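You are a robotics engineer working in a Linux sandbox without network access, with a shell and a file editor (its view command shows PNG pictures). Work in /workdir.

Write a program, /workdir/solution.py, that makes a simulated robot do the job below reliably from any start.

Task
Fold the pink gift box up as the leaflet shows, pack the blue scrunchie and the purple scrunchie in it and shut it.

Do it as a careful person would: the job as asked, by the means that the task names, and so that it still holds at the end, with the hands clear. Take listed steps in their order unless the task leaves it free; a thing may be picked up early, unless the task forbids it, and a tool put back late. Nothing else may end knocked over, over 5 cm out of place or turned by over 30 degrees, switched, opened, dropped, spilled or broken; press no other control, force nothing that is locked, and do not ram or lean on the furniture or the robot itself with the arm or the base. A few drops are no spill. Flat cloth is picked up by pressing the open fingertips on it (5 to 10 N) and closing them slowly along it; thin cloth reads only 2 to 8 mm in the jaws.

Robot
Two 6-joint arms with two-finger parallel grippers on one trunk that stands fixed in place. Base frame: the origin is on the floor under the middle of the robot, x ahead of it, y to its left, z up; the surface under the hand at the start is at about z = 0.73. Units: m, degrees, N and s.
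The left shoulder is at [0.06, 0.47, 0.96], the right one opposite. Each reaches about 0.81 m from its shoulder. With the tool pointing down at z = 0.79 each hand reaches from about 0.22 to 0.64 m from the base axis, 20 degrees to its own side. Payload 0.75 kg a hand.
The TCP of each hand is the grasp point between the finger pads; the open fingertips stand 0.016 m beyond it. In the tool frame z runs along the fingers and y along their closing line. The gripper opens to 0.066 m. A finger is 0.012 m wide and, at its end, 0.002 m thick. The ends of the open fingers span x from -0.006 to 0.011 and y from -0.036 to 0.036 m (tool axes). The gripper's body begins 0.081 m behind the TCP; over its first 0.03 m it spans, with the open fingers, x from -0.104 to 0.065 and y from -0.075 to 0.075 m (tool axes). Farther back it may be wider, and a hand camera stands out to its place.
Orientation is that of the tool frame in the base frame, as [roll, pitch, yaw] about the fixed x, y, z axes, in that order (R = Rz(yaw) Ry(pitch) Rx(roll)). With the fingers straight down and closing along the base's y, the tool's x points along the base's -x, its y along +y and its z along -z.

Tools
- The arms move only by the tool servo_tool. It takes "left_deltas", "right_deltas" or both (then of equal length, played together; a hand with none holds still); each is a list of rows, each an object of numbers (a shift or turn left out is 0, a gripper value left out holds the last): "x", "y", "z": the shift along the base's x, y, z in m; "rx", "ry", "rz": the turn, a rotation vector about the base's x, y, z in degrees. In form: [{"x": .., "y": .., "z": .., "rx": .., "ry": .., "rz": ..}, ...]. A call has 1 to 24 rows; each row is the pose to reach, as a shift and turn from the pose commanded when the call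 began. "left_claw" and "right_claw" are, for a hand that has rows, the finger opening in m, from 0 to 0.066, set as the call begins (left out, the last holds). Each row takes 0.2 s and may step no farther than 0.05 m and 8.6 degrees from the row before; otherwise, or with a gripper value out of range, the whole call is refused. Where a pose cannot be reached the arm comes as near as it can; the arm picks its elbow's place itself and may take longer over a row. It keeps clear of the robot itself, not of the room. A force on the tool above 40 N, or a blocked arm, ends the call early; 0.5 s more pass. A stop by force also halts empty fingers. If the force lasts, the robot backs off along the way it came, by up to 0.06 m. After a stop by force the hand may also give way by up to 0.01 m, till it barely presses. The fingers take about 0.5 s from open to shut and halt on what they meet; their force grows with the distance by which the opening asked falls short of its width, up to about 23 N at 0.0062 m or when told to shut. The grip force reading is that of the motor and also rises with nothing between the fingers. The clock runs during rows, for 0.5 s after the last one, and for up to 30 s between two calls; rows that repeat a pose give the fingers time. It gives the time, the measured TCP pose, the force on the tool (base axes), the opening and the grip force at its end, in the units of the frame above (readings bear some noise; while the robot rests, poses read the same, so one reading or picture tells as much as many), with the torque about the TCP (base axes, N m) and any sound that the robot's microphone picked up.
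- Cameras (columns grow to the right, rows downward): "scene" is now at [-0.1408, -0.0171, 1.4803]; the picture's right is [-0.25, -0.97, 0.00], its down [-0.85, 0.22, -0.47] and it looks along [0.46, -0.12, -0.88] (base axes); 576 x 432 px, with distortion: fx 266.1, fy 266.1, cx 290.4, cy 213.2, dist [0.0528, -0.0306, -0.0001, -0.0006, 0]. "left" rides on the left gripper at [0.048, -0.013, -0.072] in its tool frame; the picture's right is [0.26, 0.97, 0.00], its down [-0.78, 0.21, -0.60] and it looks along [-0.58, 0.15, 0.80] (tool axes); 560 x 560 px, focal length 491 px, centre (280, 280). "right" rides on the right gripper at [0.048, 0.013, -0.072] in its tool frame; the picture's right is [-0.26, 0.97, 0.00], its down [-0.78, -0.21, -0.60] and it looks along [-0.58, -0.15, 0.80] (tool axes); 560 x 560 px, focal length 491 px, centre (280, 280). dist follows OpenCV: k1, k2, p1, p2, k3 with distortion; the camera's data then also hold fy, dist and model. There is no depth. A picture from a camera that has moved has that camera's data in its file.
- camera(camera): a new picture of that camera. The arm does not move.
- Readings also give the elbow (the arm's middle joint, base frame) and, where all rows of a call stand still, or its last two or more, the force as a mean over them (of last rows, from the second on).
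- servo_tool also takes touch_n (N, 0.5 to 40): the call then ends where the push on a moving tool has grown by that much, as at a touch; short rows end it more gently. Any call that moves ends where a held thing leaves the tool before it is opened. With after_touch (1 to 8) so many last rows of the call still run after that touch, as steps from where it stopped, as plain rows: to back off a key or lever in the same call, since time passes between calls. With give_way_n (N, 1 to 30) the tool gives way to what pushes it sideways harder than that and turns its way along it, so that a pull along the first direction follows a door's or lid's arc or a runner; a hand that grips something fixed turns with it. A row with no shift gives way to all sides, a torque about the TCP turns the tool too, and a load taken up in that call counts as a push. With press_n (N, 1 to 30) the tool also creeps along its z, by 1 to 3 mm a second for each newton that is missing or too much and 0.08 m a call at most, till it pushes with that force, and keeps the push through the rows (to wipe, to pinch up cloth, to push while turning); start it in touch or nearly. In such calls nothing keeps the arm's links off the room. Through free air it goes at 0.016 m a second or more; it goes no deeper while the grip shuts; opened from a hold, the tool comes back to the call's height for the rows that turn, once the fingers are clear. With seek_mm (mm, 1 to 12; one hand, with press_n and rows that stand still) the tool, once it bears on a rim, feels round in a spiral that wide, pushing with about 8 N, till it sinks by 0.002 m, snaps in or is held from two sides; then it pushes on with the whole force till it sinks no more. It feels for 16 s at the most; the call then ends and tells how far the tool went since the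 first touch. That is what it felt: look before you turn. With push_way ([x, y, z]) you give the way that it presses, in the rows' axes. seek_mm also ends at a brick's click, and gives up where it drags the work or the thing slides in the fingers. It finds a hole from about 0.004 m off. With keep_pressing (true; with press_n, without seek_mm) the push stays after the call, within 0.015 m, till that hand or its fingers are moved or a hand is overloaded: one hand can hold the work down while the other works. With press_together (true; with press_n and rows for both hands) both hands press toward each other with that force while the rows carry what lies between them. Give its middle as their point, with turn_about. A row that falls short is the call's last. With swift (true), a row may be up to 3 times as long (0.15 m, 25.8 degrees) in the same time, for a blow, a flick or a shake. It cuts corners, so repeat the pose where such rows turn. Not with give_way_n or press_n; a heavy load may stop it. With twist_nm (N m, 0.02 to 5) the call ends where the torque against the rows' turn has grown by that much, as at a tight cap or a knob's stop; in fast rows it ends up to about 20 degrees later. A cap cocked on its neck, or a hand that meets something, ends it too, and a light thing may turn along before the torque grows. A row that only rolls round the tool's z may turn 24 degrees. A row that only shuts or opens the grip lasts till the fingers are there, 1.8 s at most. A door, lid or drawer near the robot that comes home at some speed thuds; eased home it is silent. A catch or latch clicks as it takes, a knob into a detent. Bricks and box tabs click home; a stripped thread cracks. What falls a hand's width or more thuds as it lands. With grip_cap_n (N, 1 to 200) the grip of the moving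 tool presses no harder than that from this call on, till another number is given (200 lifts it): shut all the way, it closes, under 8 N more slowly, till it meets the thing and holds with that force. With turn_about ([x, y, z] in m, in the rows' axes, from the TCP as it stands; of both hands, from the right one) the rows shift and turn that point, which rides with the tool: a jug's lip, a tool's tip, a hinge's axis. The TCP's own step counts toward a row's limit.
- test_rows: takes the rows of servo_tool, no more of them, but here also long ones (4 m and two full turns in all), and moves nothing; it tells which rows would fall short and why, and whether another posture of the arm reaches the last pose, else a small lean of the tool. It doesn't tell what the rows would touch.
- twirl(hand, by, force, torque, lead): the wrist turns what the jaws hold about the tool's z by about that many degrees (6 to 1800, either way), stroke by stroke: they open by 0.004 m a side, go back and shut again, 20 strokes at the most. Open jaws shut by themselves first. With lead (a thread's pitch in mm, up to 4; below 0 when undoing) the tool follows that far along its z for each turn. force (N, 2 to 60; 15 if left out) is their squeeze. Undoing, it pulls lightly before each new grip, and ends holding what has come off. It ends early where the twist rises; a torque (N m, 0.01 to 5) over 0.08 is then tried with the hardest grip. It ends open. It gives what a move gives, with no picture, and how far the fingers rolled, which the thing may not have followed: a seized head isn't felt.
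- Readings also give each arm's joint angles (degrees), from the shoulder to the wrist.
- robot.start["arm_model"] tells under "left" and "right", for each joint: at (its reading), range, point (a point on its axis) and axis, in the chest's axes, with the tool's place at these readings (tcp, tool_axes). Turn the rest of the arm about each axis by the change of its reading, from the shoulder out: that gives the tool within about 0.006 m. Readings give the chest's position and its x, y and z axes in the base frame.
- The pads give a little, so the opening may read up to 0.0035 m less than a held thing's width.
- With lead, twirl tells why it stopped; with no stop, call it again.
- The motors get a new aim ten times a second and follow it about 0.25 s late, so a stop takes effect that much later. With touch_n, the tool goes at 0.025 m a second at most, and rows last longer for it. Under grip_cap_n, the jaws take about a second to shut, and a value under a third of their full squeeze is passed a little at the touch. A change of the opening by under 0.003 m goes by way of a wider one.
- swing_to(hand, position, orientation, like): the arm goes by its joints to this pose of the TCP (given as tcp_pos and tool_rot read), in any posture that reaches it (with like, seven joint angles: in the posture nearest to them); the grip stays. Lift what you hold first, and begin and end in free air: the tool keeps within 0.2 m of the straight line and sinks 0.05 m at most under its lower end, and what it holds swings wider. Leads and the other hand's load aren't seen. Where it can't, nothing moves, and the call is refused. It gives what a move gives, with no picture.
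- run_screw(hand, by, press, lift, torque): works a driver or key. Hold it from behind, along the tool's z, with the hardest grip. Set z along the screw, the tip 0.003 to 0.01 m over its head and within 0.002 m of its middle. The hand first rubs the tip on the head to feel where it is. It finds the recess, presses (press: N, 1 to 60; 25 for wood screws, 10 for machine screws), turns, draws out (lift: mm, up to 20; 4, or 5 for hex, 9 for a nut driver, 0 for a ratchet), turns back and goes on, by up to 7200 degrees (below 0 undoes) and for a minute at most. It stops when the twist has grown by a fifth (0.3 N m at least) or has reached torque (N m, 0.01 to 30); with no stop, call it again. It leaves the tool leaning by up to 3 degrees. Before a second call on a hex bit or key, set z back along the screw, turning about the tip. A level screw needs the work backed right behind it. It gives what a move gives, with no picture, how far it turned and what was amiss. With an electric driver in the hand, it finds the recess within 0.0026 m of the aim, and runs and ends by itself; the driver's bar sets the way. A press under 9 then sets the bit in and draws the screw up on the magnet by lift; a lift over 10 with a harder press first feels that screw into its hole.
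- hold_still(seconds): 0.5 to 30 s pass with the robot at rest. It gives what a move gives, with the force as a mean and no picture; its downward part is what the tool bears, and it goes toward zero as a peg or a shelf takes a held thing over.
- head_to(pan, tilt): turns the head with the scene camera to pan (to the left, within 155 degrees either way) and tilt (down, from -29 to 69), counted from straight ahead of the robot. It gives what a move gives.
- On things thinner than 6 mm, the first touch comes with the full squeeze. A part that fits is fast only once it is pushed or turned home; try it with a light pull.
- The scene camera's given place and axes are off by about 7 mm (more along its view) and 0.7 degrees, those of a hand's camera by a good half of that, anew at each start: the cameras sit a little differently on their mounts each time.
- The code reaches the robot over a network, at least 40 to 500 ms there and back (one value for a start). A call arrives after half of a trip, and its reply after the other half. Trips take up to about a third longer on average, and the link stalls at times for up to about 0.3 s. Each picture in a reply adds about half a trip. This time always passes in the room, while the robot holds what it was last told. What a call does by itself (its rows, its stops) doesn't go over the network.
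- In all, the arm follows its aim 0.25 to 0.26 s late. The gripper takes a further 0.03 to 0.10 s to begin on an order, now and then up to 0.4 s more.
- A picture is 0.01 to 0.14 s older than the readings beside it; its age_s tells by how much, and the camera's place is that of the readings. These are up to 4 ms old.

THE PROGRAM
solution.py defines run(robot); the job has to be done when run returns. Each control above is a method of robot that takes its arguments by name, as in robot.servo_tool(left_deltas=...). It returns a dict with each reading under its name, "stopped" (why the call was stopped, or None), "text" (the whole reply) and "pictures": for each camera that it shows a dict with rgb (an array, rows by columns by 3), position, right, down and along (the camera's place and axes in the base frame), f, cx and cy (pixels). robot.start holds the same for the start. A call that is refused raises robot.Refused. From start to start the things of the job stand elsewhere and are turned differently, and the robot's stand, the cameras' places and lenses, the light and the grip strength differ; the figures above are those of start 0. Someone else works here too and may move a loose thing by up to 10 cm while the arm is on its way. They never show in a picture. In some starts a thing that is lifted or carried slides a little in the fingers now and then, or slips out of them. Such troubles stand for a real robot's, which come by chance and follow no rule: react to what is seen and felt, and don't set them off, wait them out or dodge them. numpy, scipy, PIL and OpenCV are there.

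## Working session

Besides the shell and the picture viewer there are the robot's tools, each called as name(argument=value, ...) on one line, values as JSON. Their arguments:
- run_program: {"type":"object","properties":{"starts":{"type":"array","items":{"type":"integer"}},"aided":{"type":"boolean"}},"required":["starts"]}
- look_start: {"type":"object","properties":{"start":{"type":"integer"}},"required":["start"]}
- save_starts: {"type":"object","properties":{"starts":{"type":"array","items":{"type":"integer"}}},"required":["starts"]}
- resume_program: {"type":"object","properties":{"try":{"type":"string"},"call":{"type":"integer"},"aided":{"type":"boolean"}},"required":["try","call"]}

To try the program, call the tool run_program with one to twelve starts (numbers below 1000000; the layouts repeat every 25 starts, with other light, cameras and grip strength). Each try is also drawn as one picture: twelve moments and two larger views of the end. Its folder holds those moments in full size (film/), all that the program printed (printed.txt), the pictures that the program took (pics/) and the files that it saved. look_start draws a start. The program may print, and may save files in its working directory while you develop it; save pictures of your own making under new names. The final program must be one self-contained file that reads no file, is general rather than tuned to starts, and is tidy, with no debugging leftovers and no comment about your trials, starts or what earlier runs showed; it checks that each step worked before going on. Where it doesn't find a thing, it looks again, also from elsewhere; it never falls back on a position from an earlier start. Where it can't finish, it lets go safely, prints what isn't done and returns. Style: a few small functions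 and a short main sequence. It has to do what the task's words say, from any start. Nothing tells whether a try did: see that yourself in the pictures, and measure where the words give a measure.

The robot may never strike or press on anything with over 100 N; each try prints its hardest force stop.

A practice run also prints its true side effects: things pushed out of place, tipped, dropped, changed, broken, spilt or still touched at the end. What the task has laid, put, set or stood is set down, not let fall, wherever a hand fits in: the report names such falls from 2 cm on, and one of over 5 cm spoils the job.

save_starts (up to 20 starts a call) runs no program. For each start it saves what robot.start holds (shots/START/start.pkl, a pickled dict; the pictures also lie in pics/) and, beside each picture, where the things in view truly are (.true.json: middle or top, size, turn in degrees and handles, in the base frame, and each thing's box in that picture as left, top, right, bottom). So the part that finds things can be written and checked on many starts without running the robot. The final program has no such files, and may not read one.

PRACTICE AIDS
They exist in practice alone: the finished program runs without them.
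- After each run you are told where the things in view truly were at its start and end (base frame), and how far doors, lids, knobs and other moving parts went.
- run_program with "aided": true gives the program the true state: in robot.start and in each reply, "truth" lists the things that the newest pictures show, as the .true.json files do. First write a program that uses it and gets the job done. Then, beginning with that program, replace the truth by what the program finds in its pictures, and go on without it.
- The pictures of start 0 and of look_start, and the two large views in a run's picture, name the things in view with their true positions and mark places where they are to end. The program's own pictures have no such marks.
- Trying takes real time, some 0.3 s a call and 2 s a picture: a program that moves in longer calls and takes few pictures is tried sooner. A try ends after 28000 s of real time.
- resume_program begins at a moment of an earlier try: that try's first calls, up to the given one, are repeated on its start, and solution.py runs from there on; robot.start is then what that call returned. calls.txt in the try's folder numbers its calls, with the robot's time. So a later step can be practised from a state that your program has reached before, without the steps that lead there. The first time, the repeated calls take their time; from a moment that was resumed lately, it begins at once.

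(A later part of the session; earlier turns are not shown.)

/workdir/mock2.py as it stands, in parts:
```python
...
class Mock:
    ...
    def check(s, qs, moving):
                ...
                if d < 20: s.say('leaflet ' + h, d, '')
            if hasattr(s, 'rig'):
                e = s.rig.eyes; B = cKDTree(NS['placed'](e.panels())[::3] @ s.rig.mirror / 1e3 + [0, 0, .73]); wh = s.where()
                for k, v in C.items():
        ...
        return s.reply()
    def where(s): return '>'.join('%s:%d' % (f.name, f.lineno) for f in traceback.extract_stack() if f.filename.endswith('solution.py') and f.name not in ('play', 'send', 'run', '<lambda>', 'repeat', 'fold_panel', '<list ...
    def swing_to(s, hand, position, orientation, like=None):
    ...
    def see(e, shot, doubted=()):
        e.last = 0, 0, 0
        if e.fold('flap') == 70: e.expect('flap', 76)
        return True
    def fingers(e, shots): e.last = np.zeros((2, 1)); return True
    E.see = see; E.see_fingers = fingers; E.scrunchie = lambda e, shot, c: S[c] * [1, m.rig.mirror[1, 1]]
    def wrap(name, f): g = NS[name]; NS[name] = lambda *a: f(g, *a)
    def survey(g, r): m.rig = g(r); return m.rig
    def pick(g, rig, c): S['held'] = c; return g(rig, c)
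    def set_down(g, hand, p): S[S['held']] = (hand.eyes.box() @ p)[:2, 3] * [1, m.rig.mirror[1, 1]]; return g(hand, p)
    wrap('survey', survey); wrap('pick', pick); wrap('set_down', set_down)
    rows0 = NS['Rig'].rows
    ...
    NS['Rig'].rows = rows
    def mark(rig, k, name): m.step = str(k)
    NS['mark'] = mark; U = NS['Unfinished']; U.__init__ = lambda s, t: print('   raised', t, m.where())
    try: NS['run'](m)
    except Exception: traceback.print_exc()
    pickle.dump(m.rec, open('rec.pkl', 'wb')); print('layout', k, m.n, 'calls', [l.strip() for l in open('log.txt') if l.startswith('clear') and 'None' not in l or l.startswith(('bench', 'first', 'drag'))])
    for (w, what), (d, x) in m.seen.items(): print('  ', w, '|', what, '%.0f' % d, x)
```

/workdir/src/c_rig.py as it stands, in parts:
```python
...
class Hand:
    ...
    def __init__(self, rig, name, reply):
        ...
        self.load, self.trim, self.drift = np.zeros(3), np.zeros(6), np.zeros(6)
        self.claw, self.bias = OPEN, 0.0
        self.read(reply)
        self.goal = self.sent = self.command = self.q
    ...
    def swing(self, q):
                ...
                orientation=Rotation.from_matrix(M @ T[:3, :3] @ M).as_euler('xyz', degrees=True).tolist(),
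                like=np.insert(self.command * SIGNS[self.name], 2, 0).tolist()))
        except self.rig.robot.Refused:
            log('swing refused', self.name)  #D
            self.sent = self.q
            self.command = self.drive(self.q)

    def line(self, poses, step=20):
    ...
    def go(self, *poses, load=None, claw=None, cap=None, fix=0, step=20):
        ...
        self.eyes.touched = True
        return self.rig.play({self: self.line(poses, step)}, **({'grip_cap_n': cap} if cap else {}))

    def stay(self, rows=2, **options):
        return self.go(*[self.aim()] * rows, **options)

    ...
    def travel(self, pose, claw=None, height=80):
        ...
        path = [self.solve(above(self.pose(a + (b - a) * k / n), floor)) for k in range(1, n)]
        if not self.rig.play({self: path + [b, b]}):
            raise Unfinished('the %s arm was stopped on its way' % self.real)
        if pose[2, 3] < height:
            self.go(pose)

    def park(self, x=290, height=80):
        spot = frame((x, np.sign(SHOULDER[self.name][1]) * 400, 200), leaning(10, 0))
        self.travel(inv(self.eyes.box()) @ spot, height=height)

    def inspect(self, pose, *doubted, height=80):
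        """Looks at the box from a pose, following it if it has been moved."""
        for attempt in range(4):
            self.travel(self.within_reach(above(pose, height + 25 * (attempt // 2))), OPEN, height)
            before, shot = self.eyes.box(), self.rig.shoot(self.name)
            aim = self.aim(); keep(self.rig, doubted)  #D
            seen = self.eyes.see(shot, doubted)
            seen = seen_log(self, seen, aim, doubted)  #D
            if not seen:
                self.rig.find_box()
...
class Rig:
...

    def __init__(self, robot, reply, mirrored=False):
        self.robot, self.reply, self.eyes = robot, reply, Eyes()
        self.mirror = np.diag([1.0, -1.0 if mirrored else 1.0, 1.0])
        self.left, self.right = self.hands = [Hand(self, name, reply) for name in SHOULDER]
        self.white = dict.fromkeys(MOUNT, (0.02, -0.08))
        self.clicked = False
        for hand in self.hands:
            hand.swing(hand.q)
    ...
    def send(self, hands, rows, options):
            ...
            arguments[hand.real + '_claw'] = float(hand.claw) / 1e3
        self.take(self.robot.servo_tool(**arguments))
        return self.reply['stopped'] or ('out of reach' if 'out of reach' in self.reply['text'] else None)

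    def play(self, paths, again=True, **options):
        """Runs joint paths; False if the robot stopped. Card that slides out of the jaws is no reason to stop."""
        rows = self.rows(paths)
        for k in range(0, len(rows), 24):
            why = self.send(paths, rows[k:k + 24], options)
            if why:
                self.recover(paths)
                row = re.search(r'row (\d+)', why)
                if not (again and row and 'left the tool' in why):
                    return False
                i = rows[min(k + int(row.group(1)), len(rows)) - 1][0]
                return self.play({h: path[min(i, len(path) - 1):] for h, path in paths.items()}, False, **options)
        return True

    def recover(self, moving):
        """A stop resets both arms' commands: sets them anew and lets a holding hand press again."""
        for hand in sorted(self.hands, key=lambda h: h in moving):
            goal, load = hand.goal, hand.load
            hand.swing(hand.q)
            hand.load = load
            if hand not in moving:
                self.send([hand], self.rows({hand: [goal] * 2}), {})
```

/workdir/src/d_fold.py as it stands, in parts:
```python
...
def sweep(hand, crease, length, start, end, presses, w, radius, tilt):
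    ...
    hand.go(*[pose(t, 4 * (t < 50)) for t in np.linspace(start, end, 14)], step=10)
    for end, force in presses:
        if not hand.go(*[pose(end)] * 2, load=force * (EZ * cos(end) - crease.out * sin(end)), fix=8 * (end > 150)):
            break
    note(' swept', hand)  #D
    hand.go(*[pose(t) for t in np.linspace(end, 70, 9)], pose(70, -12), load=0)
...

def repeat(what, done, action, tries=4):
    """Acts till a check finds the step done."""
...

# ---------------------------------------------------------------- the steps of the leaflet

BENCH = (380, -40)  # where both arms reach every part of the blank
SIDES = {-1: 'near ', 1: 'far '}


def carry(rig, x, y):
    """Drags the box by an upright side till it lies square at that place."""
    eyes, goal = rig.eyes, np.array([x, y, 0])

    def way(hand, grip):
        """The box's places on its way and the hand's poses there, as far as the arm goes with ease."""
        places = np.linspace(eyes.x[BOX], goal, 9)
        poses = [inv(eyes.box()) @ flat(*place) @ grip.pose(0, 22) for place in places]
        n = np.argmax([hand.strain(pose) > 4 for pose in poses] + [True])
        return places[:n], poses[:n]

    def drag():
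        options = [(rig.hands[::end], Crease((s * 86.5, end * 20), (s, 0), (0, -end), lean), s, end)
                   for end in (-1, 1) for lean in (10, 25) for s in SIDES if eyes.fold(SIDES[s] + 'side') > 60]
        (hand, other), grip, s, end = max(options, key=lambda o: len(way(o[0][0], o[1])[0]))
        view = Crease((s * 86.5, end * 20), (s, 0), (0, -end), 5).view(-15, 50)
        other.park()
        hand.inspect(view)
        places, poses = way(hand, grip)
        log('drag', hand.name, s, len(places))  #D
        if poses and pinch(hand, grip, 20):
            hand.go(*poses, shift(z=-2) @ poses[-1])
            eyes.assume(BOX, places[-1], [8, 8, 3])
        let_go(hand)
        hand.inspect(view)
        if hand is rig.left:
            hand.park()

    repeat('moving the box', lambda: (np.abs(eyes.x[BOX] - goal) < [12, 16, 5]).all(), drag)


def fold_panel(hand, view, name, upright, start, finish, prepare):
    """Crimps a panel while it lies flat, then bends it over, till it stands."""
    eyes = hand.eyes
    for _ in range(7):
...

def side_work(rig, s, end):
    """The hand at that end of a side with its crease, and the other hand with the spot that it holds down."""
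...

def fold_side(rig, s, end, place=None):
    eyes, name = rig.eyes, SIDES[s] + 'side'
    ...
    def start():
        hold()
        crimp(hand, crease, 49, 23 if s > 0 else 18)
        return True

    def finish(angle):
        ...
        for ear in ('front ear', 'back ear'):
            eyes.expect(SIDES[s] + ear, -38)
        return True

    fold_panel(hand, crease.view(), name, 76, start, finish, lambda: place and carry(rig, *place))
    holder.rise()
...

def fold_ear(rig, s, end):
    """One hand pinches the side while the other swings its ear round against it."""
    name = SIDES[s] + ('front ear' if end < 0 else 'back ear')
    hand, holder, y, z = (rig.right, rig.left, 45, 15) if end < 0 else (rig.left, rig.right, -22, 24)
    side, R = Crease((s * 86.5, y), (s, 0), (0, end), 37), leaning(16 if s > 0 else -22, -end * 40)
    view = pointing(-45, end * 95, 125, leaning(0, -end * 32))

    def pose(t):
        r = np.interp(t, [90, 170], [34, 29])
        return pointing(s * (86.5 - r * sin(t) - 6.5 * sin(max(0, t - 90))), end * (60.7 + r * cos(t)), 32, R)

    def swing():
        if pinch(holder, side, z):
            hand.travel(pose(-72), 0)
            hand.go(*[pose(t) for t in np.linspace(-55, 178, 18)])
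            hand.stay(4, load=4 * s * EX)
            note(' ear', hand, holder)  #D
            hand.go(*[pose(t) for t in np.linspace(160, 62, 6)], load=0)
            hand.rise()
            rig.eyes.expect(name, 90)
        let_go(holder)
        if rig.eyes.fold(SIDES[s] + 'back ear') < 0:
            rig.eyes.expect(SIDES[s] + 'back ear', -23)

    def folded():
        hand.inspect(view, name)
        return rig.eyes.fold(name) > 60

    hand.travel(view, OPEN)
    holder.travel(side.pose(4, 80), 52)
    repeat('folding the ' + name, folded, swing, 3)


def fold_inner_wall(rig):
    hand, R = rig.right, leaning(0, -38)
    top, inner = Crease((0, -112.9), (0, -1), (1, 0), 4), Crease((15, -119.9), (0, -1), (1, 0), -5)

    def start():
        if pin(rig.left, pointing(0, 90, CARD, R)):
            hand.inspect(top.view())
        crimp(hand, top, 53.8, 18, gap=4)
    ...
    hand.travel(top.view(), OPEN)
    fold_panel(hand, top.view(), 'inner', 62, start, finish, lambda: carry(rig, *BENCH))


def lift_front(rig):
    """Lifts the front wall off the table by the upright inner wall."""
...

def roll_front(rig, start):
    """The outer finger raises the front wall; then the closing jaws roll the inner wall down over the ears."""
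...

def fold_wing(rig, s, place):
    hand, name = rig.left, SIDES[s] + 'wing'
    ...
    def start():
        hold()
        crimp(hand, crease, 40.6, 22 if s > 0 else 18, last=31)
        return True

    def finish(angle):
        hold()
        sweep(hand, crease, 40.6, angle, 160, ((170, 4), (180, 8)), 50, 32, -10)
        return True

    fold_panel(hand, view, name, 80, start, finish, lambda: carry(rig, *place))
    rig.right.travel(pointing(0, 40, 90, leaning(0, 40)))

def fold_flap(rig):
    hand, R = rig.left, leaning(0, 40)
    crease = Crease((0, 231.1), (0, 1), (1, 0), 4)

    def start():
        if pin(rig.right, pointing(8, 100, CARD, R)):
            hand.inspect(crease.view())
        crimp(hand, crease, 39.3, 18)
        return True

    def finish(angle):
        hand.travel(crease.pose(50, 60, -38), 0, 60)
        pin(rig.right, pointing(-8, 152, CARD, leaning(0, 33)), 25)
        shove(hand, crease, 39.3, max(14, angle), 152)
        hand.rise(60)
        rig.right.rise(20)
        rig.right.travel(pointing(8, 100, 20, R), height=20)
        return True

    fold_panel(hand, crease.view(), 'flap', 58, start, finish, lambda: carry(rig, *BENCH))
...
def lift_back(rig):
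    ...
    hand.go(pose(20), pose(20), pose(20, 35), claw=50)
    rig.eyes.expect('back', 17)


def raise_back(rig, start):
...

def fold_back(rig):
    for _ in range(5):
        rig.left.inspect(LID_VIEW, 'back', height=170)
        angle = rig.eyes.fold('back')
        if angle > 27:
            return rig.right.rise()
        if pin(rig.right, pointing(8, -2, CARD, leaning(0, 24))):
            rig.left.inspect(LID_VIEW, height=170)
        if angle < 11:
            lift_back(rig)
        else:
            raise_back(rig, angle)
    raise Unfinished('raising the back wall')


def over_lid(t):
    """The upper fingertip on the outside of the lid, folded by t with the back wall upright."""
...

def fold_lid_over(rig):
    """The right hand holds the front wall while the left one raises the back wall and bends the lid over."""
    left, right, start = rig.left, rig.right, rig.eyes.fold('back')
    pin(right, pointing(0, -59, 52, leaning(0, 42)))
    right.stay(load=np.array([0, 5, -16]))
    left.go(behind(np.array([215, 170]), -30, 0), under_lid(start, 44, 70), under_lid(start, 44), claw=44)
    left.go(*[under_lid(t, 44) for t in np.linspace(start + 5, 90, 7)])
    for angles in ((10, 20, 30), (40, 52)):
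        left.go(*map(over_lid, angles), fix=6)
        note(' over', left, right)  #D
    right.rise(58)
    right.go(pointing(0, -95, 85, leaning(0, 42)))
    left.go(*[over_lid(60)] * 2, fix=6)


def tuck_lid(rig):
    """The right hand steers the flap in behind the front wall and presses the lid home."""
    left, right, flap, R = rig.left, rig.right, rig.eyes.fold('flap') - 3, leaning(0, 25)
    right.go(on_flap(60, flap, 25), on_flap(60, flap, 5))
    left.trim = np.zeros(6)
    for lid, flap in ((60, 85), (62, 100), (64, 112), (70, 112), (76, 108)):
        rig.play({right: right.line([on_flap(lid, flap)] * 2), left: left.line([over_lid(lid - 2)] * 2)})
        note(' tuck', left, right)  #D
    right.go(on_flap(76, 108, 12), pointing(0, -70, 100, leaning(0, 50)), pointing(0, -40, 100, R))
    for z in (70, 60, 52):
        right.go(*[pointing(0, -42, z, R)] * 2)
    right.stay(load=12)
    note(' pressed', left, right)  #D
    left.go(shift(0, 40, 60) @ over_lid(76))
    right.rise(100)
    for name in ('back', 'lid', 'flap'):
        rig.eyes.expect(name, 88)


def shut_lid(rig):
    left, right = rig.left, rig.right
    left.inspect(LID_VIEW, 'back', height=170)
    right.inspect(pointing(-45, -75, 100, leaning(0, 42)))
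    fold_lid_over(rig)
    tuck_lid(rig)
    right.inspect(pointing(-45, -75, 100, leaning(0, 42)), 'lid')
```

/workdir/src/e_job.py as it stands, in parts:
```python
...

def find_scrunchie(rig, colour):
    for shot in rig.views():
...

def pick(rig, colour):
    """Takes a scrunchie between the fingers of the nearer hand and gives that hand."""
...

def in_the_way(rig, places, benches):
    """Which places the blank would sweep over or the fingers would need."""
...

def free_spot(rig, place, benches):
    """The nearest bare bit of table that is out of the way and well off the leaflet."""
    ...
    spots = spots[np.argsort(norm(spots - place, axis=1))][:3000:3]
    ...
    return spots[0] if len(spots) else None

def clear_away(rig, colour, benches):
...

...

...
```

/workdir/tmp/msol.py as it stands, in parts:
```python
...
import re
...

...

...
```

View /workdir/tmp/m.png

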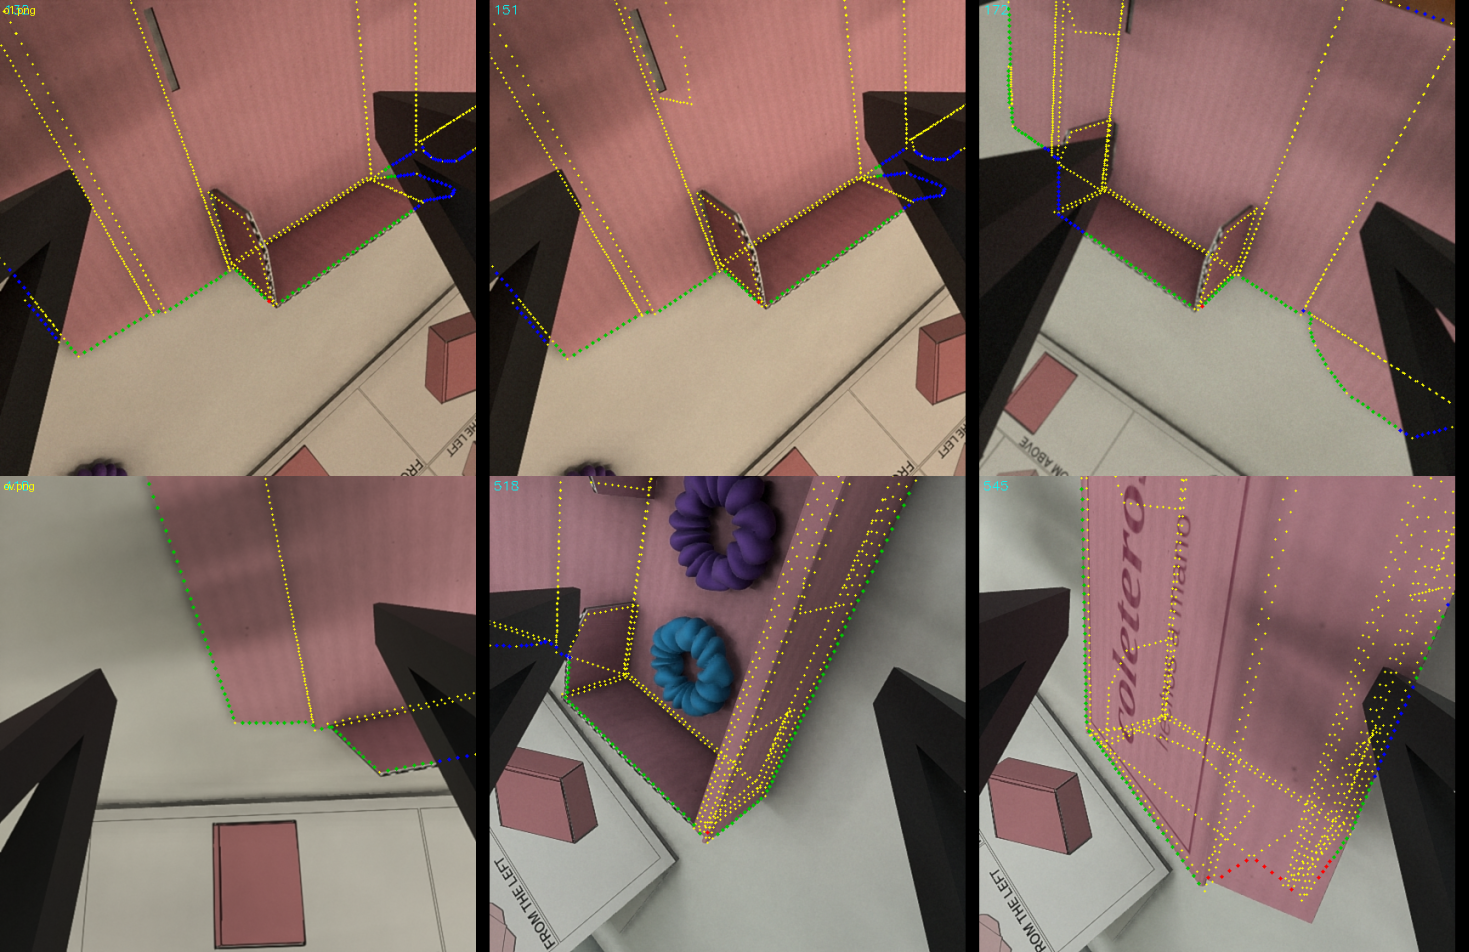

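```bash
cd /workdir; cp -r src tmp/src_051; cat > tmp/e4.py <<'EOF'
from ed import *
rep('''class Unfinished(Exception):
    """A step could not be done."""
''', '''class Unfinished(Exception):
    """A step could not be done."""


class Blocked(Exception):
    """A hand ran into something or cannot get to a pose."""
''')
rep("from collections import namedtuple\n", "from collections import namedtuple\nfrom contextlib import suppress\n")
rep("raise Unfinished('a pose is out of reach')", "raise Blocked(name)")
rep("for angle in np.arange(0, 121, 4):", "for angle in np.arange(-40 if 'ear' in name.split() else 0, 121, 4):")
# ---- rig
rep('''        self.claw, self.bias = OPEN, 0.0
''', '''        self.claw, self.bias, self.unsure = OPEN, 0.0, True
''')
rep('''                like=np.insert(self.command * SIGNS[self.name], 2, 0).tolist()))
        except self.rig.robot.Refused:
            log('swing refused', self.name)  #D
            self.sent = self.q
''', '''                like=np.insert(self.command * SIGNS[self.name], 2, 0).tolist()))
            self.unsure = bool(self.rig.reply['stopped'])
        except self.rig.robot.Refused:
            log('swing refused', self.name)  #D
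            self.sent, self.unsure = self.q, True
''')
rep("        return self.rig.play({self: self.line(poses, step)}", "        self.rig.play({self: self.line(poses, step)}")
rep("        return self.go(*[self.aim()] * rows, **options)", "        self.go(*[self.aim()] * rows, **options)")
rep('''        if not self.rig.play({self: path + [b, b]}):
            raise Unfinished('the %s arm was stopped on its way' % self.real)
        if pose[2, 3] < height:
            self.go(pose)
''', '''        self.rig.play({self: path + [b, b]})
        if self.unsure or norm(between(self.pose(b), self.at())[:3]) > 6:
            log('resync', self.name, self.unsure, between(self.pose(b), self.at()))  #D
            self.swing(self.q)
            self.rig.play({self: [b, b]})
        if norm(between(self.pose(b), self.at())[:3]) > 15:
            raise Blocked(self.name)
        if pose[2, 3] < height:
            self.go(pose)

    def back_out(self):
        """Lets go of whatever the fingers hold and draws them out lengthwise."""
        with suppress(Blocked):
            if self.load.any() or self.aim()[2, 3] < 75:
                self.go(self.at(), self.at(), load=0, claw=min(OPEN, self.width + 12), cap=FULL_GRIP)
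                self.go(self.aim() @ shift(z=-45), step=10)
            self.rise(120)
''')
rep('''    def __init__(self, robot, reply, mirrored=False):
        self.robot, self.reply, self.eyes = robot, reply, Eyes()
        self.mirror = np.diag([1.0, -1.0 if mirrored else 1.0, 1.0])
        self.left, self.right = self.hands = [Hand(self, name, reply) for name in SHOULDER]
        self.white = dict.fromkeys(MOUNT, (0.02, -0.08))
        self.clicked = False
''', '''    def __init__(self, robot):
        self.robot, self.reply = robot, robot.start
        self.clicked, self.edge = False, 250
        self.orient(1)

    def orient(self, way):
        """Starts afresh in the world as it is (1) or mirrored (-1)."""
        self.eyes, self.mirror = Eyes(), np.diag([1.0, way, 1.0])
        self.left, self.right = self.hands = [Hand(self, name, self.reply) for name in SHOULDER]
        self.white = dict.fromkeys(MOUNT, (0.02, -0.08))
''')
swap("        self.take(self.robot.servo_tool(**arguments))", None, '''        self.take(self.robot.servo_tool(**arguments))

    def play(self, paths, tries=4, **options):
        """Runs joint paths. Card that slides out of the jaws or a row that falls short is no reason to give up."""
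        rows = self.rows(paths)
        for k in range(0, len(rows), 24):
            self.send(paths, rows[k:k + 24], options)
            why = self.reply['stopped'] or ''
            if why or 'out of reach' in self.reply['text']:
                self.recover(paths)
                if not tries or why and 'left the tool' not in why:
                    raise Blocked(*[hand.name for hand in paths])
                row = re.search(r'row (\\d+)', why)
                done = min(k + (int(row.group(1)) if row else 24), len(rows))
                if why or done < len(rows):
                    rest = {hand: path[min(rows[done - 1][0], len(path) - 1):] for hand, path in paths.items()}
                    self.play(rest, tries - 1, **options)
                return

    def recover(self, moving):
        """A stop resets both arms' commands: sets them anew and lets a holding hand press again."""
        aims = [(hand, hand.goal, hand.load) for hand in sorted(self.hands, key=lambda h: h not in moving)]
        for _ in range(4):
            stopped = False
            for hand, goal, load in aims:
                self.reply = dict(self.reply, stopped=None)
                hand.swing(hand.q)
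                hand.load = load * min(1, 20 / (norm(load) + 1e-9))
                if hand not in moving and not self.reply['stopped']:
                    self.send([hand], self.rows({hand: [goal] * 2}), {})
                stopped |= bool(self.reply['stopped'])
            if not stopped:
                return
        for hand in self.hands:
            hand.unsure = True

    def repeat(self, what, done, action, tries=4):
        """Acts till a check finds the step done. Blocked hands back out, and the check comes again."""
        for n in range(tries + 1):
            try:
                if done():
                    return
                if n < tries:
                    action()
            except Blocked as blocked:
                log('BLOCKED', what, blocked)  #D
                for hand in sorted(self.hands, key=lambda h: h.name not in blocked.args):
                    hand.back_out()
        raise Unfinished(what)


''')
# ---- folds
rep('''    for end, force in presses:
        if not hand.go(*[pose(end)] * 2, load=force * (EZ * cos(end) - crease.out * sin(end)), fix=8 * (end > 150)):
            break
''', '''    with suppress(Blocked):
        for end, force in presses:
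            hand.go(*[pose(end)] * 2, load=force * (EZ * cos(end) - crease.out * sin(end)), fix=8 * (end > 150))
''')
swap("def repeat(what, done, action, tries=4):", "def side_work(", '''# ---------------------------------------------------------------- the steps of the leaflet

SIDES = {-1: 'near ', 1: 'far '}
# Where the box's middle has to be for a step: how far from the table's edge and the robot at least, and the leeway.
MIDDLE = (62, 368, 24)
EDGE_WORK = {-1: (128, 386, 22), 1: (67, 360, 16)}
EAR_WORK = {-1: (98, 368, 26), 1: (67, 360, 24)}


def bench(rig, needs):
    x = max(rig.edge + needs[0], needs[1]) + needs[2] / 2
    return np.array([x, -40 - 0.8 * max(0, x - 390), 0])


def carry(rig, needs):
    """Drags the box by an upright side till it lies square where a step needs it."""
    eyes, goal = rig.eyes, bench(rig, needs)

    def way(hand, grip):
        """The box's places on its way and the hand's poses there, as far as the arm goes with ease."""
        places = np.linspace(eyes.x[BOX], goal, 9)
        poses = [inv(eyes.box()) @ flat(*place) @ grip.pose(0, 22) for place in places]
        n = np.argmax([hand.strain(pose) > 4 for pose in poses] + [True])
        return places[:n], poses[:n]

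    def drag():
        options = [(rig.hands[::end], Crease((s * 86.5, end * 20), (s, 0), (0, -end), lean), s, end)
                   for end in (-1, 1) for lean in (10, 25) for s in SIDES if eyes.fold(SIDES[s] + 'side') > 60]
        (hand, other), grip, s, end = max(options, key=lambda o: len(way(o[0][0], o[1])[0]))
        view = Crease((s * 86.5, end * 20), (s, 0), (0, -end), 5).view(-15, 50)
        other.park()
        hand.inspect(view)
        places, poses = way(hand, grip)
        log('drag', hand.name, s, len(places))  #D
        if poses and pinch(hand, grip, 20):
            hand.go(*poses, shift(z=-2) @ poses[-1])
            eyes.assume(BOX, places[-1], [8, 8, 3])
        let_go(hand)
        hand.inspect(view)
        if hand is rig.left:
            hand.park()

    rig.repeat('moving the box', lambda: (np.abs(eyes.x[BOX] - goal) < [needs[2] / 2, 16, 5]).all(), drag, 5)


def fold_panel(hand, view, name, upright, start, finish, needs):
    """Crimps a panel while it lies flat, then bends it over, till it stands."""
    eyes = hand.eyes

    def stands():
        hand.inspect(view, name)
        return eyes.fold(name) > upright

    def bend():
        angle = eyes.fold(name)
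        if needs and (np.abs(eyes.x[BOX] - bench(hand.rig, needs)) > [needs[2] / 2 + 10, 25, 9]).any():
            return carry(hand.rig, needs)
        eyes.expect(name, max(angle, 0))
        start() if angle < 7 else finish(angle)
        eyes.expect(name, 15 if angle < 7 else upright + 12)

    if needs:
        carry(hand.rig, needs)
    hand.rig.repeat('folding the ' + name, stands, bend, 7)


''')
rep("def fold_side(rig, s, end, place=None):", "def fold_side(rig, s, end, needs=None):")
rep('''        crimp(hand, crease, 49, 23 if s > 0 else 18)
        return True
''', '''        crimp(hand, crease, 49, 23 if s > 0 else 18)
''')
rep('''            eyes.expect(SIDES[s] + ear, -38)
        return True
''', '''            eyes.expect(SIDES[s] + ear, -38)
''')
rep("start, finish, lambda: place and carry(rig, *place))", "start, finish, needs)")
swap("def fold_ear(rig, s, end):", "def lift_front(", '''def fold_ear(rig, s, end):
    """One hand pinches the side while the other swings its ear round against it."""
    eyes, name = rig.eyes, SIDES[s] + ('front ear' if end < 0 else 'back ear')
    hand, holder, y, z = (rig.right, rig.left, 45, 15) if end < 0 else (rig.left, rig.right, -22, 24)
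    side, R = Crease((s * 86.5, y), (s, 0), (0, end), 37), leaning(16 if s > 0 else -22, -end * 40)
    view = Crease((s * 45, end * 95), (s, 0), (0, -end), 5).view(0, 45, 110)

    def pose(t):
        r = np.interp(t, [90, 170], [34, 29])
        return pointing(s * (86.5 - r * sin(t) - 6.5 * sin(max(0, t - 90))), end * (60.7 + r * cos(t)), 32, R)

    def swing():
        if pinch(holder, side, z):
            if end < 0 and eyes.fold(SIDES[s] + 'back ear') < 0:
                eyes.expect(SIDES[s] + 'back ear', -23)
            hand.travel(pose(-72), 0)
            hand.go(*[pose(t) for t in np.linspace(-55, 178, 18)])
            hand.stay(4, load=4 * s * EX)
            note(' ear', hand, holder)  #D
            eyes.expect(name, 90)
            hand.go(*[pose(t) for t in np.linspace(160, 62, 6)], load=0)
            hand.rise()
        let_go(holder)

    def folded():
        carry(rig, EAR_WORK[s])
        hand.travel(view, OPEN)
        holder.travel(side.pose(4, 80), 52)
        hand.inspect(view, name)
        return eyes.fold(name) > 70

    rig.repeat('folding the ' + name, folded, swing)


def fold_inner_wall(rig):
    """Stands the inner wall up. The bend goes into the creases on either side of the narrow top strip."""
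    hand, R = rig.right, leaning(0, -38)
    top, inner = Crease((0, -112.9), (0, -1), (1, 0), 4), Crease((15, -119.9), (0, -1), (1, 0), -5)

    def start():
        rig.eyes.expect('top', 2, 2)
        if pin(rig.left, pointing(0, 90, CARD, R)):
            hand.inspect(top.view())
        crimp(hand, top, 53.8, 18, gap=4)

    def finish(angle):
        hand.travel(inner.pose(60, 60, -38), 0, 60)
        pin(rig.left, pointing(0, -80, CARD, R))
        shove(hand, inner, 46.8, max(11, angle), 168, 0.05)
        rig.eyes.expect('top', 28, 12)
        hand.rise(60)
        pin(rig.left, pointing(5, 15, CARD, leaning(0, -42)), 25)

    rig.left.park()
    fold_panel(hand, top.view(), 'inner', 36, start, finish, MIDDLE)


''')
swap("def roll_front(rig, start):", "def fold_wing(", '''FRONT = Crease((52, -62.1), (0, -1), (1, 0), -8)


def raise_front(hand, start):
    """The outer finger gets under the front wall and stands it up."""
    def pose(t):
        d, z = np.interp(t, [20, 50, 90], [48, 42, 39]) * ray(t) + 1.5 * ray(t - 90) + [0, 1.5]
        return FRONT.pose(d, z - np.interp(t, [20, 50], [9, 0]), np.interp(t, [20, 50], [-40, -45]), -OPEN)

    start = np.clip(start - 10, 20, 50)
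    first = shift(y=-np.interp(start, [20, 35], [18, 0])) @ pose(start)
    hand.go(first @ shift(z=-60), first, load=0, claw=OPEN)
    hand.go(*map(pose, np.linspace(start, 50, 4)), step=10)
    for angles in ((60, 70), (80, 90), (90,)):
        hand.go(*map(pose, angles), step=10, fix=10)
    note(' raised', hand)  #D


def roll_front(hand):
    """The closing jaws roll the inner wall down over the ears. Tells whether the two walls have met."""
    for z, tilt, w in ((39, -45, 56), (39, -46, 47), (35, -42, 43), (31, -35, 39), (29, -25, 32), (27, -15, 24),
                       (26, -5, 16), (26, 0, 0)):
        hand.go(*[FRONT.pose(1.5, z, tilt, -max(w, 10))] * 2, claw=w, fix=5 * (w > 40))
        note(' down', hand)  #D
    for _ in range(5):
        if hand.width < 10:
            return True
        hand.go(*[FRONT.pose(1.5, min(hand.at()[2, 3] + 1, 40), 0, -10)] * 4)
        note(' eased', hand)  #D
    return False


def press_ridge(rig, forces):
    presser, R = rig.left, leaning(8, -25, 270)
    if not presser.load.any():
        presser.travel(pointing(-45, -59, 60, R), 0)
        presser.go(*[pointing(-45, -59, 52, R)] * 2)
        presser.go(*[pointing(-45, -59, 54, R)] * 2, load=12)
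    with suppress(Blocked):
        for force in forces:
            if not rig.clicked:
                presser.go(*[pointing(-45, -58, 52, R)] * 2, load=force)
                note(' ridge', rig.right, presser)  #D


def seat_front(rig):
    """The other hand presses the rolled wall down till its tabs click into their slots."""
    hand = rig.right
    hand.go(*[FRONT.pose(1.5, hand.at()[2, 3] - 5, 0, -10)] * 3, load=12)
    note(' pushed', hand)  #D
    held = FRONT.pose(1.5, hand.at()[2, 3] - 1, 0, -10)
    hand.go(held, held, load=0)
    rig.left.rise()
    hand.go(held, held, fix=4)
    note(' held', hand)  #D
    press_ridge(rig, ())
    hand.stay(claw=7)
    press_ridge(rig, (18, 23))
    with suppress(Blocked):
        hand.stay(claw=30)
    note(' released', hand, rig.left)  #D


def fold_front(rig):
    hand, eyes, pressed = rig.right, rig.eyes, []
    close, wide = Crease((20, -64.1), (0, -1), (1, 0), -5).view(45, 45, 100), Crease((0, -95), (1, 0), (0, 1), 5).view(0, 45, 125)

    def locked():
        if eyes.fold('front') > 30:
            hand.inspect(wide, 'front', height=125)
        else:
            hand.inspect(close, 'front')
        return eyes.fold('front') > 78 and (rig.clicked or len(pressed) > 2)

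    def fold():
        if eyes.fold('front') < 78:
            pin(rig.left, pointing(5, 15, CARD, leaning(0, -42)))
            hand.inspect(close)
            if eyes.fold('front') < 9:
                return lift_front(rig)
            rig.clicked, start = False, eyes.fold('front')
            eyes.expect('front', 50)
            raise_front(hand, start)
            if not roll_front(hand):
                return hand.back_out()
            seat_front(rig)
        else:
            rig.left.inspect(Crease((-30, 20), (1, 0), (0, -1), 15).view(0, 0, 110))
        press_ridge(rig, (24, 28, 32))
        pressed.append(rig.clicked)
        rig.left.rise(90)
        rig.left.travel(pointing(-18, 60, 90, leaning(0, -42)))
        hand.rise()
        for name, angle in (('front', 90), ('top', 83), ('inner', 97)):
            eyes.expect(name, angle)

    rig.repeat('locking the front wall', locked, fold, 7)


''')
rep("def fold_wing(rig, s, place):", "def fold_wing(rig, s):")
rep('''last=31)
        return True
''', '''last=31)
''')
rep('''50, 32, -10)
        return True
''', '''50, 32, -10)
''')
rep("start, finish, lambda: carry(rig, *place))", "start, finish, EDGE_WORK[s])")
rep('''    hand, R = rig.left, leaning(0, 40)
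    crease = Crease((0, 231.1), (0, 1), (1, 0), 4)

    def start():
        if pin(rig.right, pointing(8, 100, CARD, R)):
            hand.inspect(crease.view())
        crimp(hand, crease, 39.3, 18)
        return True
''', '''    hand, crease = rig.left, Crease((0, 231.1), (0, 1), (1, 0), 4)

    def start():
        if pin(rig.right, ON_BASE):
            hand.inspect(crease.view())
        crimp(hand, crease, 39.3, 18)
''')
rep('''        pin(rig.right, pointing(-8, 152, CARD, leaning(0, 33)), 25)
''', '''        pin(rig.right, pointing(-8, 152, CARD, leaning(0, 33)))
''')
rep('''        rig.right.rise(20)
        rig.right.travel(pointing(8, 100, 20, R), height=20)
        return True
''', '''        rig.right.travel(above(ON_BASE, 80))
''')
rep("start, finish, lambda: carry(rig, *BENCH))", "start, finish, MIDDLE)")
rep("def fold_flap(rig):", "ON_BASE = pointing(8, -2, CARD, leaning(0, 24))\n\n\ndef fold_flap(rig):")
swap("def fold_back(rig):", "def over_lid(", '''def fold_back(rig):
    def raised():
        rig.left.inspect(LID_VIEW, 'back', height=170)
        return rig.eyes.fold('back') > 27

    def fold():
        if pin(rig.right, ON_BASE):
            rig.left.inspect(LID_VIEW, height=170)
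        lift_back(rig) if rig.eyes.fold('back') < 11 else raise_back(rig, rig.eyes.fold('back'))

    rig.repeat('raising the back wall', raised, fold, 5)
    rig.right.rise()


''')
rep("    rig.eyes.expect('back', 17)\n", "    rig.eyes.expect('back', 17)\n    rig.eyes.expect('flap', flap - 6)\n")
swap("def fold_lid_over(rig):", None, '''def fold_lid_over(rig):
    """The right hand holds the front wall while the left one raises the back wall and bends the lid over."""
    left, right, start = rig.left, rig.right, rig.eyes.fold('back')
    pin(right, pointing(0, -59, 52, leaning(0, 42)))
    right.stay(load=np.array([0, 5, -16]))
    if rig.eyes.fold('lid') < 25:
        left.go(behind(np.array([215, 170]), -30, 0), under_lid(start, 44, 70), under_lid(start, 44), claw=44)
        left.go(*[under_lid(t, 44) for t in np.linspace(start + 5, 90, 7)])
        left.go(*map(over_lid, (10, 20, 30)), fix=6)
    else:
        left.go(behind(np.array([170, 170]), -30, 0), shift(y=90) @ over_lid(30), claw=44)
        left.go(over_lid(30), step=10)
    rig.eyes.expect('back', 50)
    rig.eyes.expect('lid', 40)
    left.go(over_lid(40), over_lid(50), fix=6)
    note(' over', left, right)  #D
    right.rise(58)
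    right.go(pointing(0, -105, 85, leaning(0, 42)))
    left.go(*[over_lid(58)] * 2, fix=6)


def tuck_flap(rig):
    """The right hand steers the flap in behind the front wall while the left one lowers the lid."""
    left, right, flap = rig.left, rig.right, min(rig.eyes.fold('flap'), 68) - 3
    right.go(on_flap(58, flap, 30), on_flap(58, flap, 5))
    right.go(*[on_flap(58, t) for t in np.linspace(flap, 80, 5)])
    left.trim = np.zeros(6)
    for lid, flap, lead in ((60, 88, 0), (62, 100, 0), (64, 112, 2), (70, 112, 5), (76, 108, 8), (77, 107, 12)):
        rig.play({right: right.line([on_flap(lid, flap)] * 2), left: left.line([over_lid(lid + lead)] * 2)})
        note(' tuck', left, right)  #D
    right.go(on_flap(77, 107, 12), pointing(0, -70, 100, leaning(0, 50)))


def press_lid(rig):
    right, R = rig.right, leaning(0, 25)
    right.go(pointing(0, -40, 100, R), claw=0)
    for z in (70, 60, 52):
        right.go(*[pointing(0, -42, z, R)] * 2)
    right.stay(load=12)
    note(' pressed', rig.left, right)  #D
    if rig.left.aim()[2, 3] < 100:
        rig.left.go(shift(0, 40, 70) @ rig.left.aim())
    right.rise(100)
    for name, angle in (('back', 88), ('lid', 91), ('flap', 88)):
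        rig.eyes.expect(name, angle)


def shut_lid(rig):
    eyes, front_view = rig.eyes, pointing(-50, -95, 110, leaning(0, 36))

    def slope():
        return 180 - eyes.fold('back') - eyes.fold('lid')

    def shut():
        if slope() > 20:
            return False
        rig.right.travel(front_view, OPEN)
        rig.left.park(height=170)
        rig.take(rig.robot.hold_still(seconds=4))
        shot = rig.shoot('right')
        keep(rig, ('lid',)); aim = rig.right.aim()  #D
        seen = eyes.see(shot, ['lid'])
        seen_log(rig.right, seen, aim, ('lid', 'back'))  #D
        good, bad = eyes.agreement(shot, eyes.x)
        if not seen or bad > 0.12 * good or slope() > 16:
            for name, angle in (('back', 50), ('lid', 50), ('flap', 30)):
                eyes.expect(name, angle, 10)
            rig.find_box()
        return slope() < 5

    def close():
        if slope() > 20:
            carry(rig, MIDDLE)
            rig.left.inspect(LID_VIEW, 'back', height=170)
            rig.right.inspect(pointing(-45, -75, 100, leaning(0, 42)))
            fold_lid_over(rig)
            tuck_flap(rig)
        press_lid(rig)

    rig.repeat('shutting the lid', shut, close)


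''')
# ---- job
swap("def in_the_way(", "def free_spot(", '''def in_the_way(rig, places):
    """Which places the blank would sweep over or the fingers would need."""
    outline = cv2.convexHull(POINTS[:, :2].astype(np.float32))
    benches = [bench(rig, needs) for needs in EDGE_WORK.values()]
    boxes = [(flat(*place), 55) for place in benches]
    boxes += [(flat(*place), 36) for goal in benches for place in np.linspace(rig.eyes.x[BOX], goal, 5)[1:-1]]
    return np.array([any(cv2.pointPolygonTest(outline, apply(inv(box), (*p, 0))[:2].tolist(), True) > -margin
                         for box, margin in boxes) for p in places])


''')
rep("def free_spot(rig, place, benches):", "def free_spot(rig, place):")
rep("~in_the_way(rig, spots, benches) & ~in_the_way(rig, spots - [0, 10 * np.sign(place[1])], benches)]", "~in_the_way(rig, spots) & ~in_the_way(rig, spots - [0, 10 * np.sign(place[1])])]")
swap("def pick(rig, colour):", "def in_the_way(", '''def pick(rig, colour, place):
    """Tries to take a scrunchie between the fingers of the nearer hand; gives that hand if it has it."""
    hand = rig.left if place[1] > rig.eyes.x[BOX][1] else rig.right
    for _ in range(3):
        grasp = reaching(hand, place, 3)
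        hand.travel(above(shift(*25 * grasp[:3, 0]) @ grasp, 80), OPEN, 160)
        hand.stay()
        seen = rig.eyes.scrunchie(rig.shoot(hand.name), colour)
        log(hand.name, colour, seen)  #D
        if seen is None or norm(seen - place) < 15:
            break
        place = seen
    if seen is not None:
        grasp = reaching(hand, seen, 3)
        hand.go(grasp @ shift(z=-35), grasp @ shift(z=-20))
        hand.go(grasp, grasp, step=8)
        hand.stay(6, claw=0, cap=14)
        hand.go(grasp @ shift(z=-40), step=10)
        note(' lifted', hand)  #D
        if hand.width > 8:
            return hand
    hand.park(height=160)


def set_down(hand, pose):
    hand.travel(above(pose, 70), height=160)
    if hand.width > 8:
        hand.go(pose, pose, step=12)
        hand.stay(3, claw=min(OPEN, max(hand.width + 8, 62)))
        note(' set down', hand)  #D
    hand.stay(1, cap=FULL_GRIP)
    hand.park(height=160)


''')
swap("def clear_away(", "def calibrate(", '''def clear_away(rig, colour):
    """Moves a scrunchie aside if the folding needs its place."""
    move = {}

    def clear():
        place = find_scrunchie(rig, colour)
        move.update(place=place, spot=free_spot(rig, place) if in_the_way(rig, [place])[0] else None)
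        log('clear', colour, move)  #D
        return move['spot'] is None

    def shift_aside():
        hand = pick(rig, colour, move['place'])
        if hand:
            set_down(hand, reaching(hand, move['spot'], 4))

    rig.repeat('moving the %s scrunchie aside' % colour, clear, shift_aside, 5)


def pack(rig):
    places = {}

    def inside(colour):
        return apply(inv(rig.eyes.box()), (*places[colour], 0))

    def loose():
        return [colour for colour in COLOURS if (np.abs(inside(colour)[:2]) > [75, 50]).any()]

    def packed():
        for hand in rig.hands:
            hand.park(height=160)
        rig.find_box()
        places.update({colour: find_scrunchie(rig, colour) for colour in COLOURS})
        return not loose()

    def put_in():
        hand = pick(rig, loose()[0], places[loose()[0]])
        if hand:
            half, azimuth = (-1, -90) if hand is rig.left else (1, 0)
            for colour in set(COLOURS) - set(loose()):
                half = -np.sign(inside(colour)[0])
            place = apply(rig.eyes.box(), (35 * half, 3, 0))[:2]
            set_down(hand, reaching(hand, place, CARD + 5, rig.eyes.x[BOX][2] + azimuth))

    rig.repeat('packing the scrunchies', packed, put_in, 9)


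# ---------------------------------------------------------------- the job

def survey(rig):
    """Finds the blank and the table's edge; mirrors the world if the lid lies to the right."""
    for way in (-1, 1):
        for hand in rig.hands:
            hand.park()
        rig.eyes.x[BOX] = bench(rig, MIDDLE)
        shot = rig.find_box(180)
        if cos(rig.eyes.x[BOX][2]) > 0:
            break
        rig.orient(way)
    bare, places = rig.eyes.table_view(shot, shot.table | shot.pink)
    edges = [places[np.argmax(column > 0.5), 0, 0] for column in np.where(places[..., 0] > 200, bare, 0)[:, 100:230].T]
    rig.edge = np.clip(np.percentile(edges, 35), 200, 310)
    log('edge', rig.edge)  #D
    calibrate(rig.left, 1)
    calibrate(rig.right, -1)


''')
rep("def find_scrunchie(rig, colour):", "COLOURS = ('blue', 'purple')\n\n\ndef find_scrunchie(rig, colour):")
swap("def benches(rig):", None, '''def clear_table(rig):
    for colour in COLOURS:
        clear_away(rig, colour)


def fold_sides(rig):
    """The first side is folded where the blank lies; it then serves as a handle."""
    s, end = min(((s, end) for s in SIDES for end in (-1, 1)), key=lambda way: side_strain(rig, *way))
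    log('first', s, end, [round(side_strain(rig, s, e)) for s in SIDES for e in (-1, 1)])  #D
    fold_side(rig, s, end)
    fold_side(rig, -s, -1, EDGE_WORK[-s])


def fold_ears(rig):
    for s in (1, -1):
        for end in (-1, 1):
            fold_ear(rig, s, end)


def fold_wings(rig):
    for s in (1, -1):
        fold_wing(rig, s)


STEPS = {'finding the blank': survey, 'clearing the table': clear_table, 'the sides': fold_sides, 'the ears': fold_ears,
         'the inner wall': fold_inner_wall, 'the front wall': fold_front, 'the wings': fold_wings, 'the flap': fold_flap,
         'the back wall': fold_back, 'the scrunchies': pack, 'the lid': shut_lid}


def run(robot):
    rig, todo = Rig(robot), list(STEPS) #R
    rig, todo = resumed(robot)  #D
    try:
        while todo:
            if mark(rig, len(STEPS) - len(todo), todo[0]): break  #D
            STEPS[todo[0]](rig)
            todo.pop(0)
    except (Unfinished, Blocked, robot.Refused) as trouble:
        print('Stopped (%s: %s). Not done: %s.' % (type(trouble).__name__, trouble, ', '.join(todo)))
        log('UNFINISHED', repr(trouble), todo[0])  #D
        for hand in rig.hands:
            hand.back_out()
    for hand in rig.hands:
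        with suppress(Blocked):
            hand.park(height=170)
    rig.shoot('scene'); note('END')  #D


''')
rep("    rig, todo = Rig(robot), list(STEPS) #R\n", "    #R rig, todo = Rig(robot), list(STEPS)\n")
rep("open('mark%d.pkl' % k, 'wb'))\n", "open('mark%d.pkl' % k, 'wb')); return k > LAST\n")
rep("    if not RESUME: return None, 0\n", "    if not RESUME: return Rig(robot), list(STEPS)\n")
rep("    return rig, k\nplan_again = plan\n", "    rig.reply = robot.start\n    return rig, list(STEPS)[k:]\n")
EOF
PYTHONPATH=. python3 tmp/e4.py
python3 - <<'EOF'
s=open('/workdir/mock2.py').read()
s=s.replace("""    def survey(g, r): m.rig = g(r); return m.rig
    def pick(g, rig, c): S['held'] = c; return g(rig, c)""","""    def pick(g, rig, c, p): S['held'] = c; return g(rig, c, p)
    def ridge(g, rig, f): g(rig, f); rig.clicked |= len(f) > 2""")
s=s.replace("wrap('survey', survey); ","wrap('press_ridge', ridge); ")
s=s.replace("    def mark(rig, k, name): m.step = str(k)","    def mark(rig, k, name): m.step = str(k); m.rig = rig; return k > NS['LAST']")
s=s.replace("if hasattr(s, 'rig'):\n                e = s.rig.eyes","if hasattr(s, 'rig') and s.step != '0':\n                e = s.rig.eyes")
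s=s.replace("U.__init__ = lambda s, t: print('   raised', t, m.where())","U.__init__ = NS['Blocked'].__init__ = lambda s, *t: print('   raised', t, m.where())")
s=s.replace("l.startswith(('bench', 'first', 'drag'))","l.startswith(('edge', 'first', 'drag'))").replace("'play', 'send', 'run',","'play', 'send', 'run', 'bend', 'fold_sides', 'fold_ears', 'fold_wings',")
s=s.replace("        e.last = 0, 0, 0\n","        e.last = 0, 0, 0\n        if m.step == '0' and hasattr(shot, 'name') and shot.name == 'scene': return see0(e, shot, doubted)\n")
s=s.replace("    E.see = see;","    see0 = E.see; search0 = E.search; E.search = lambda e, *a: search0(e, *a) if m.step == '0' else True; E.agreement0 = E.agreement; E.agreement = lambda e, sh, x: (100, 0) if m.step == '10' else e.agreement0(sh, x)\n    E.see = see;")
s=s.replace("        if m.step == '0' and hasattr(shot, 'name') and shot.name == 'scene': return see0(e, shot, doubted)\n","")
s=s.replace("[l.strip() for l in open('log.txt')","[l.strip().replace('array', '') for l in open('log.txt')")
open('/workdir/mock2.py','w').write(s)
EOF
sed -i 's/grep -v "shove:8\\|fold_lid_over\\|tuck_lid\\|lift_front"/grep -v "shove:\\|lift_front\\|REACH [a-z]* -57[0-4]"/' mk.sh; sh mk.sh 99 0 5 16 14
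```

```text
layout 0 554 calls ['edge 252.0', 'first -1 -1 [-2, 0, 100, 63]', 'drag right -1 9', 'drag right -1 9', 'drag right -1 9', 'drag right -1 9', 'drag right -1 9']
   fold_front/5 | box left finger 4  fold:1191>seat_front:1161>press_ridge:1141>travel:650
   fold_front/5 | R cube - L rail 14  fold:1191>seat_front:1161>press_ridge:1142
   shut_lid/10 | box left rail 1  close:1392>tuck_flap:1344
   shut_lid/10 | box left cube 5  close:1391>fold_lid_over:1330
   shut_lid/10 | box left block 6  close:1392>tuck_flap:1344
layout 5 554 calls ['edge 308.0', 'first -1 -1 [21, 32, 208, 155]', 'drag right -1 9', 'drag right -1 9', 'drag right -1 9', 'drag right -1 9', 'drag right -1 9']
   fold_side/2 | REACH right -591  start:1021>crimp:868
   fold_side/2 | joints right 0 [ 41.  69.  37.  28.  96. -56.] start:1021>crimp:868
   fold_front/5 | box left finger 4  fold:1191>seat_front:1161>press_ridge:1141>travel:650
   fold_front/5 | R cube - L rail 14  fold:1191>seat_front:1161>press_ridge:1142
   shut_lid/10 | box left rail 1  close:1392>tuck_flap:1344
   shut_lid/10 | box left cube 5  close:1391>fold_lid_over:1330
   shut_lid/10 | box left block 6  close:1392>tuck_flap:1344
layout 16 561 calls ['edge 236.0', "clear purple {'place': ([ 310., -243.]), 'spot': ([ 304, -276])}", 'first 1 -1 [33, 35, 0, 2]', 'drag right 1 9', 'drag right -1 9', 'drag right -1 9', 'drag right -1 9']
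   fold_side/2 | leaflet left 13  start:1020>hold:1016>pin:835
   fold_ear/3 | leaflet left 18  swing:1050>travel:658
   fold_front/5 | box left finger 4  fold:1191>seat_front:1161>press_ridge:1141>travel:650
   fold_front/5 | R cube - L rail 14  fold:1191>seat_front:1161>press_ridge:1142
   fold_wing/6 | leaflet left 18  start:1217>crimp:859>level:852>feel:845
   shut_lid/10 | box left rail 1  close:1392>tuck_flap:1344
   shut_lid/10 | box left cube 5  close:1391>fold_lid_over:1330
   shut_lid/10 | box left block 6  close:1392>tuck_flap:1344
layout 14 568 calls ['edge 224.0', "clear blue {'place': ([ 441., -239.]), 'spot': ([ 444, -284])}", 'first 1 1 [23, 38, 204, 2]', 'drag left 1 8', 'drag right -1 9', 'drag right -1 9', 'drag right -1 9']
   fold_front/5 | box right finger 4  fold:1191>seat_front:1161>press_ridge:1141>travel:650
   fold_front/5 | R rail - L cube 14  fold:1191>seat_front:1161>press_ridge:1142
   shut_lid/10 | box right rail 1  close:1392>tuck_flap:1344
   shut_lid/10 | box right cube 5  close:1391>fold_lid_over:1330
   shut_lid/10 | box right block 6  close:1392>tuck_flap:1344
```

```bash
cd /workdir; python3 - <<'EOF'
from ed import *
rep("""            rig.left.inspect(LID_VIEW, 'back', height=170)
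            rig.right.inspect(pointing(-45, -75""", """            rig.left.inspect(LID_VIEW, *['back', 'lid', 'flap'][:3 if eyes.fold('lid') > 15 else 1], height=170)
            rig.right.inspect(pointing(-45, -75""")
EOF
python3 build.py; python3 -c "import ast;ast.parse(open('solution.py').read())"
```

```text
(no output)
```

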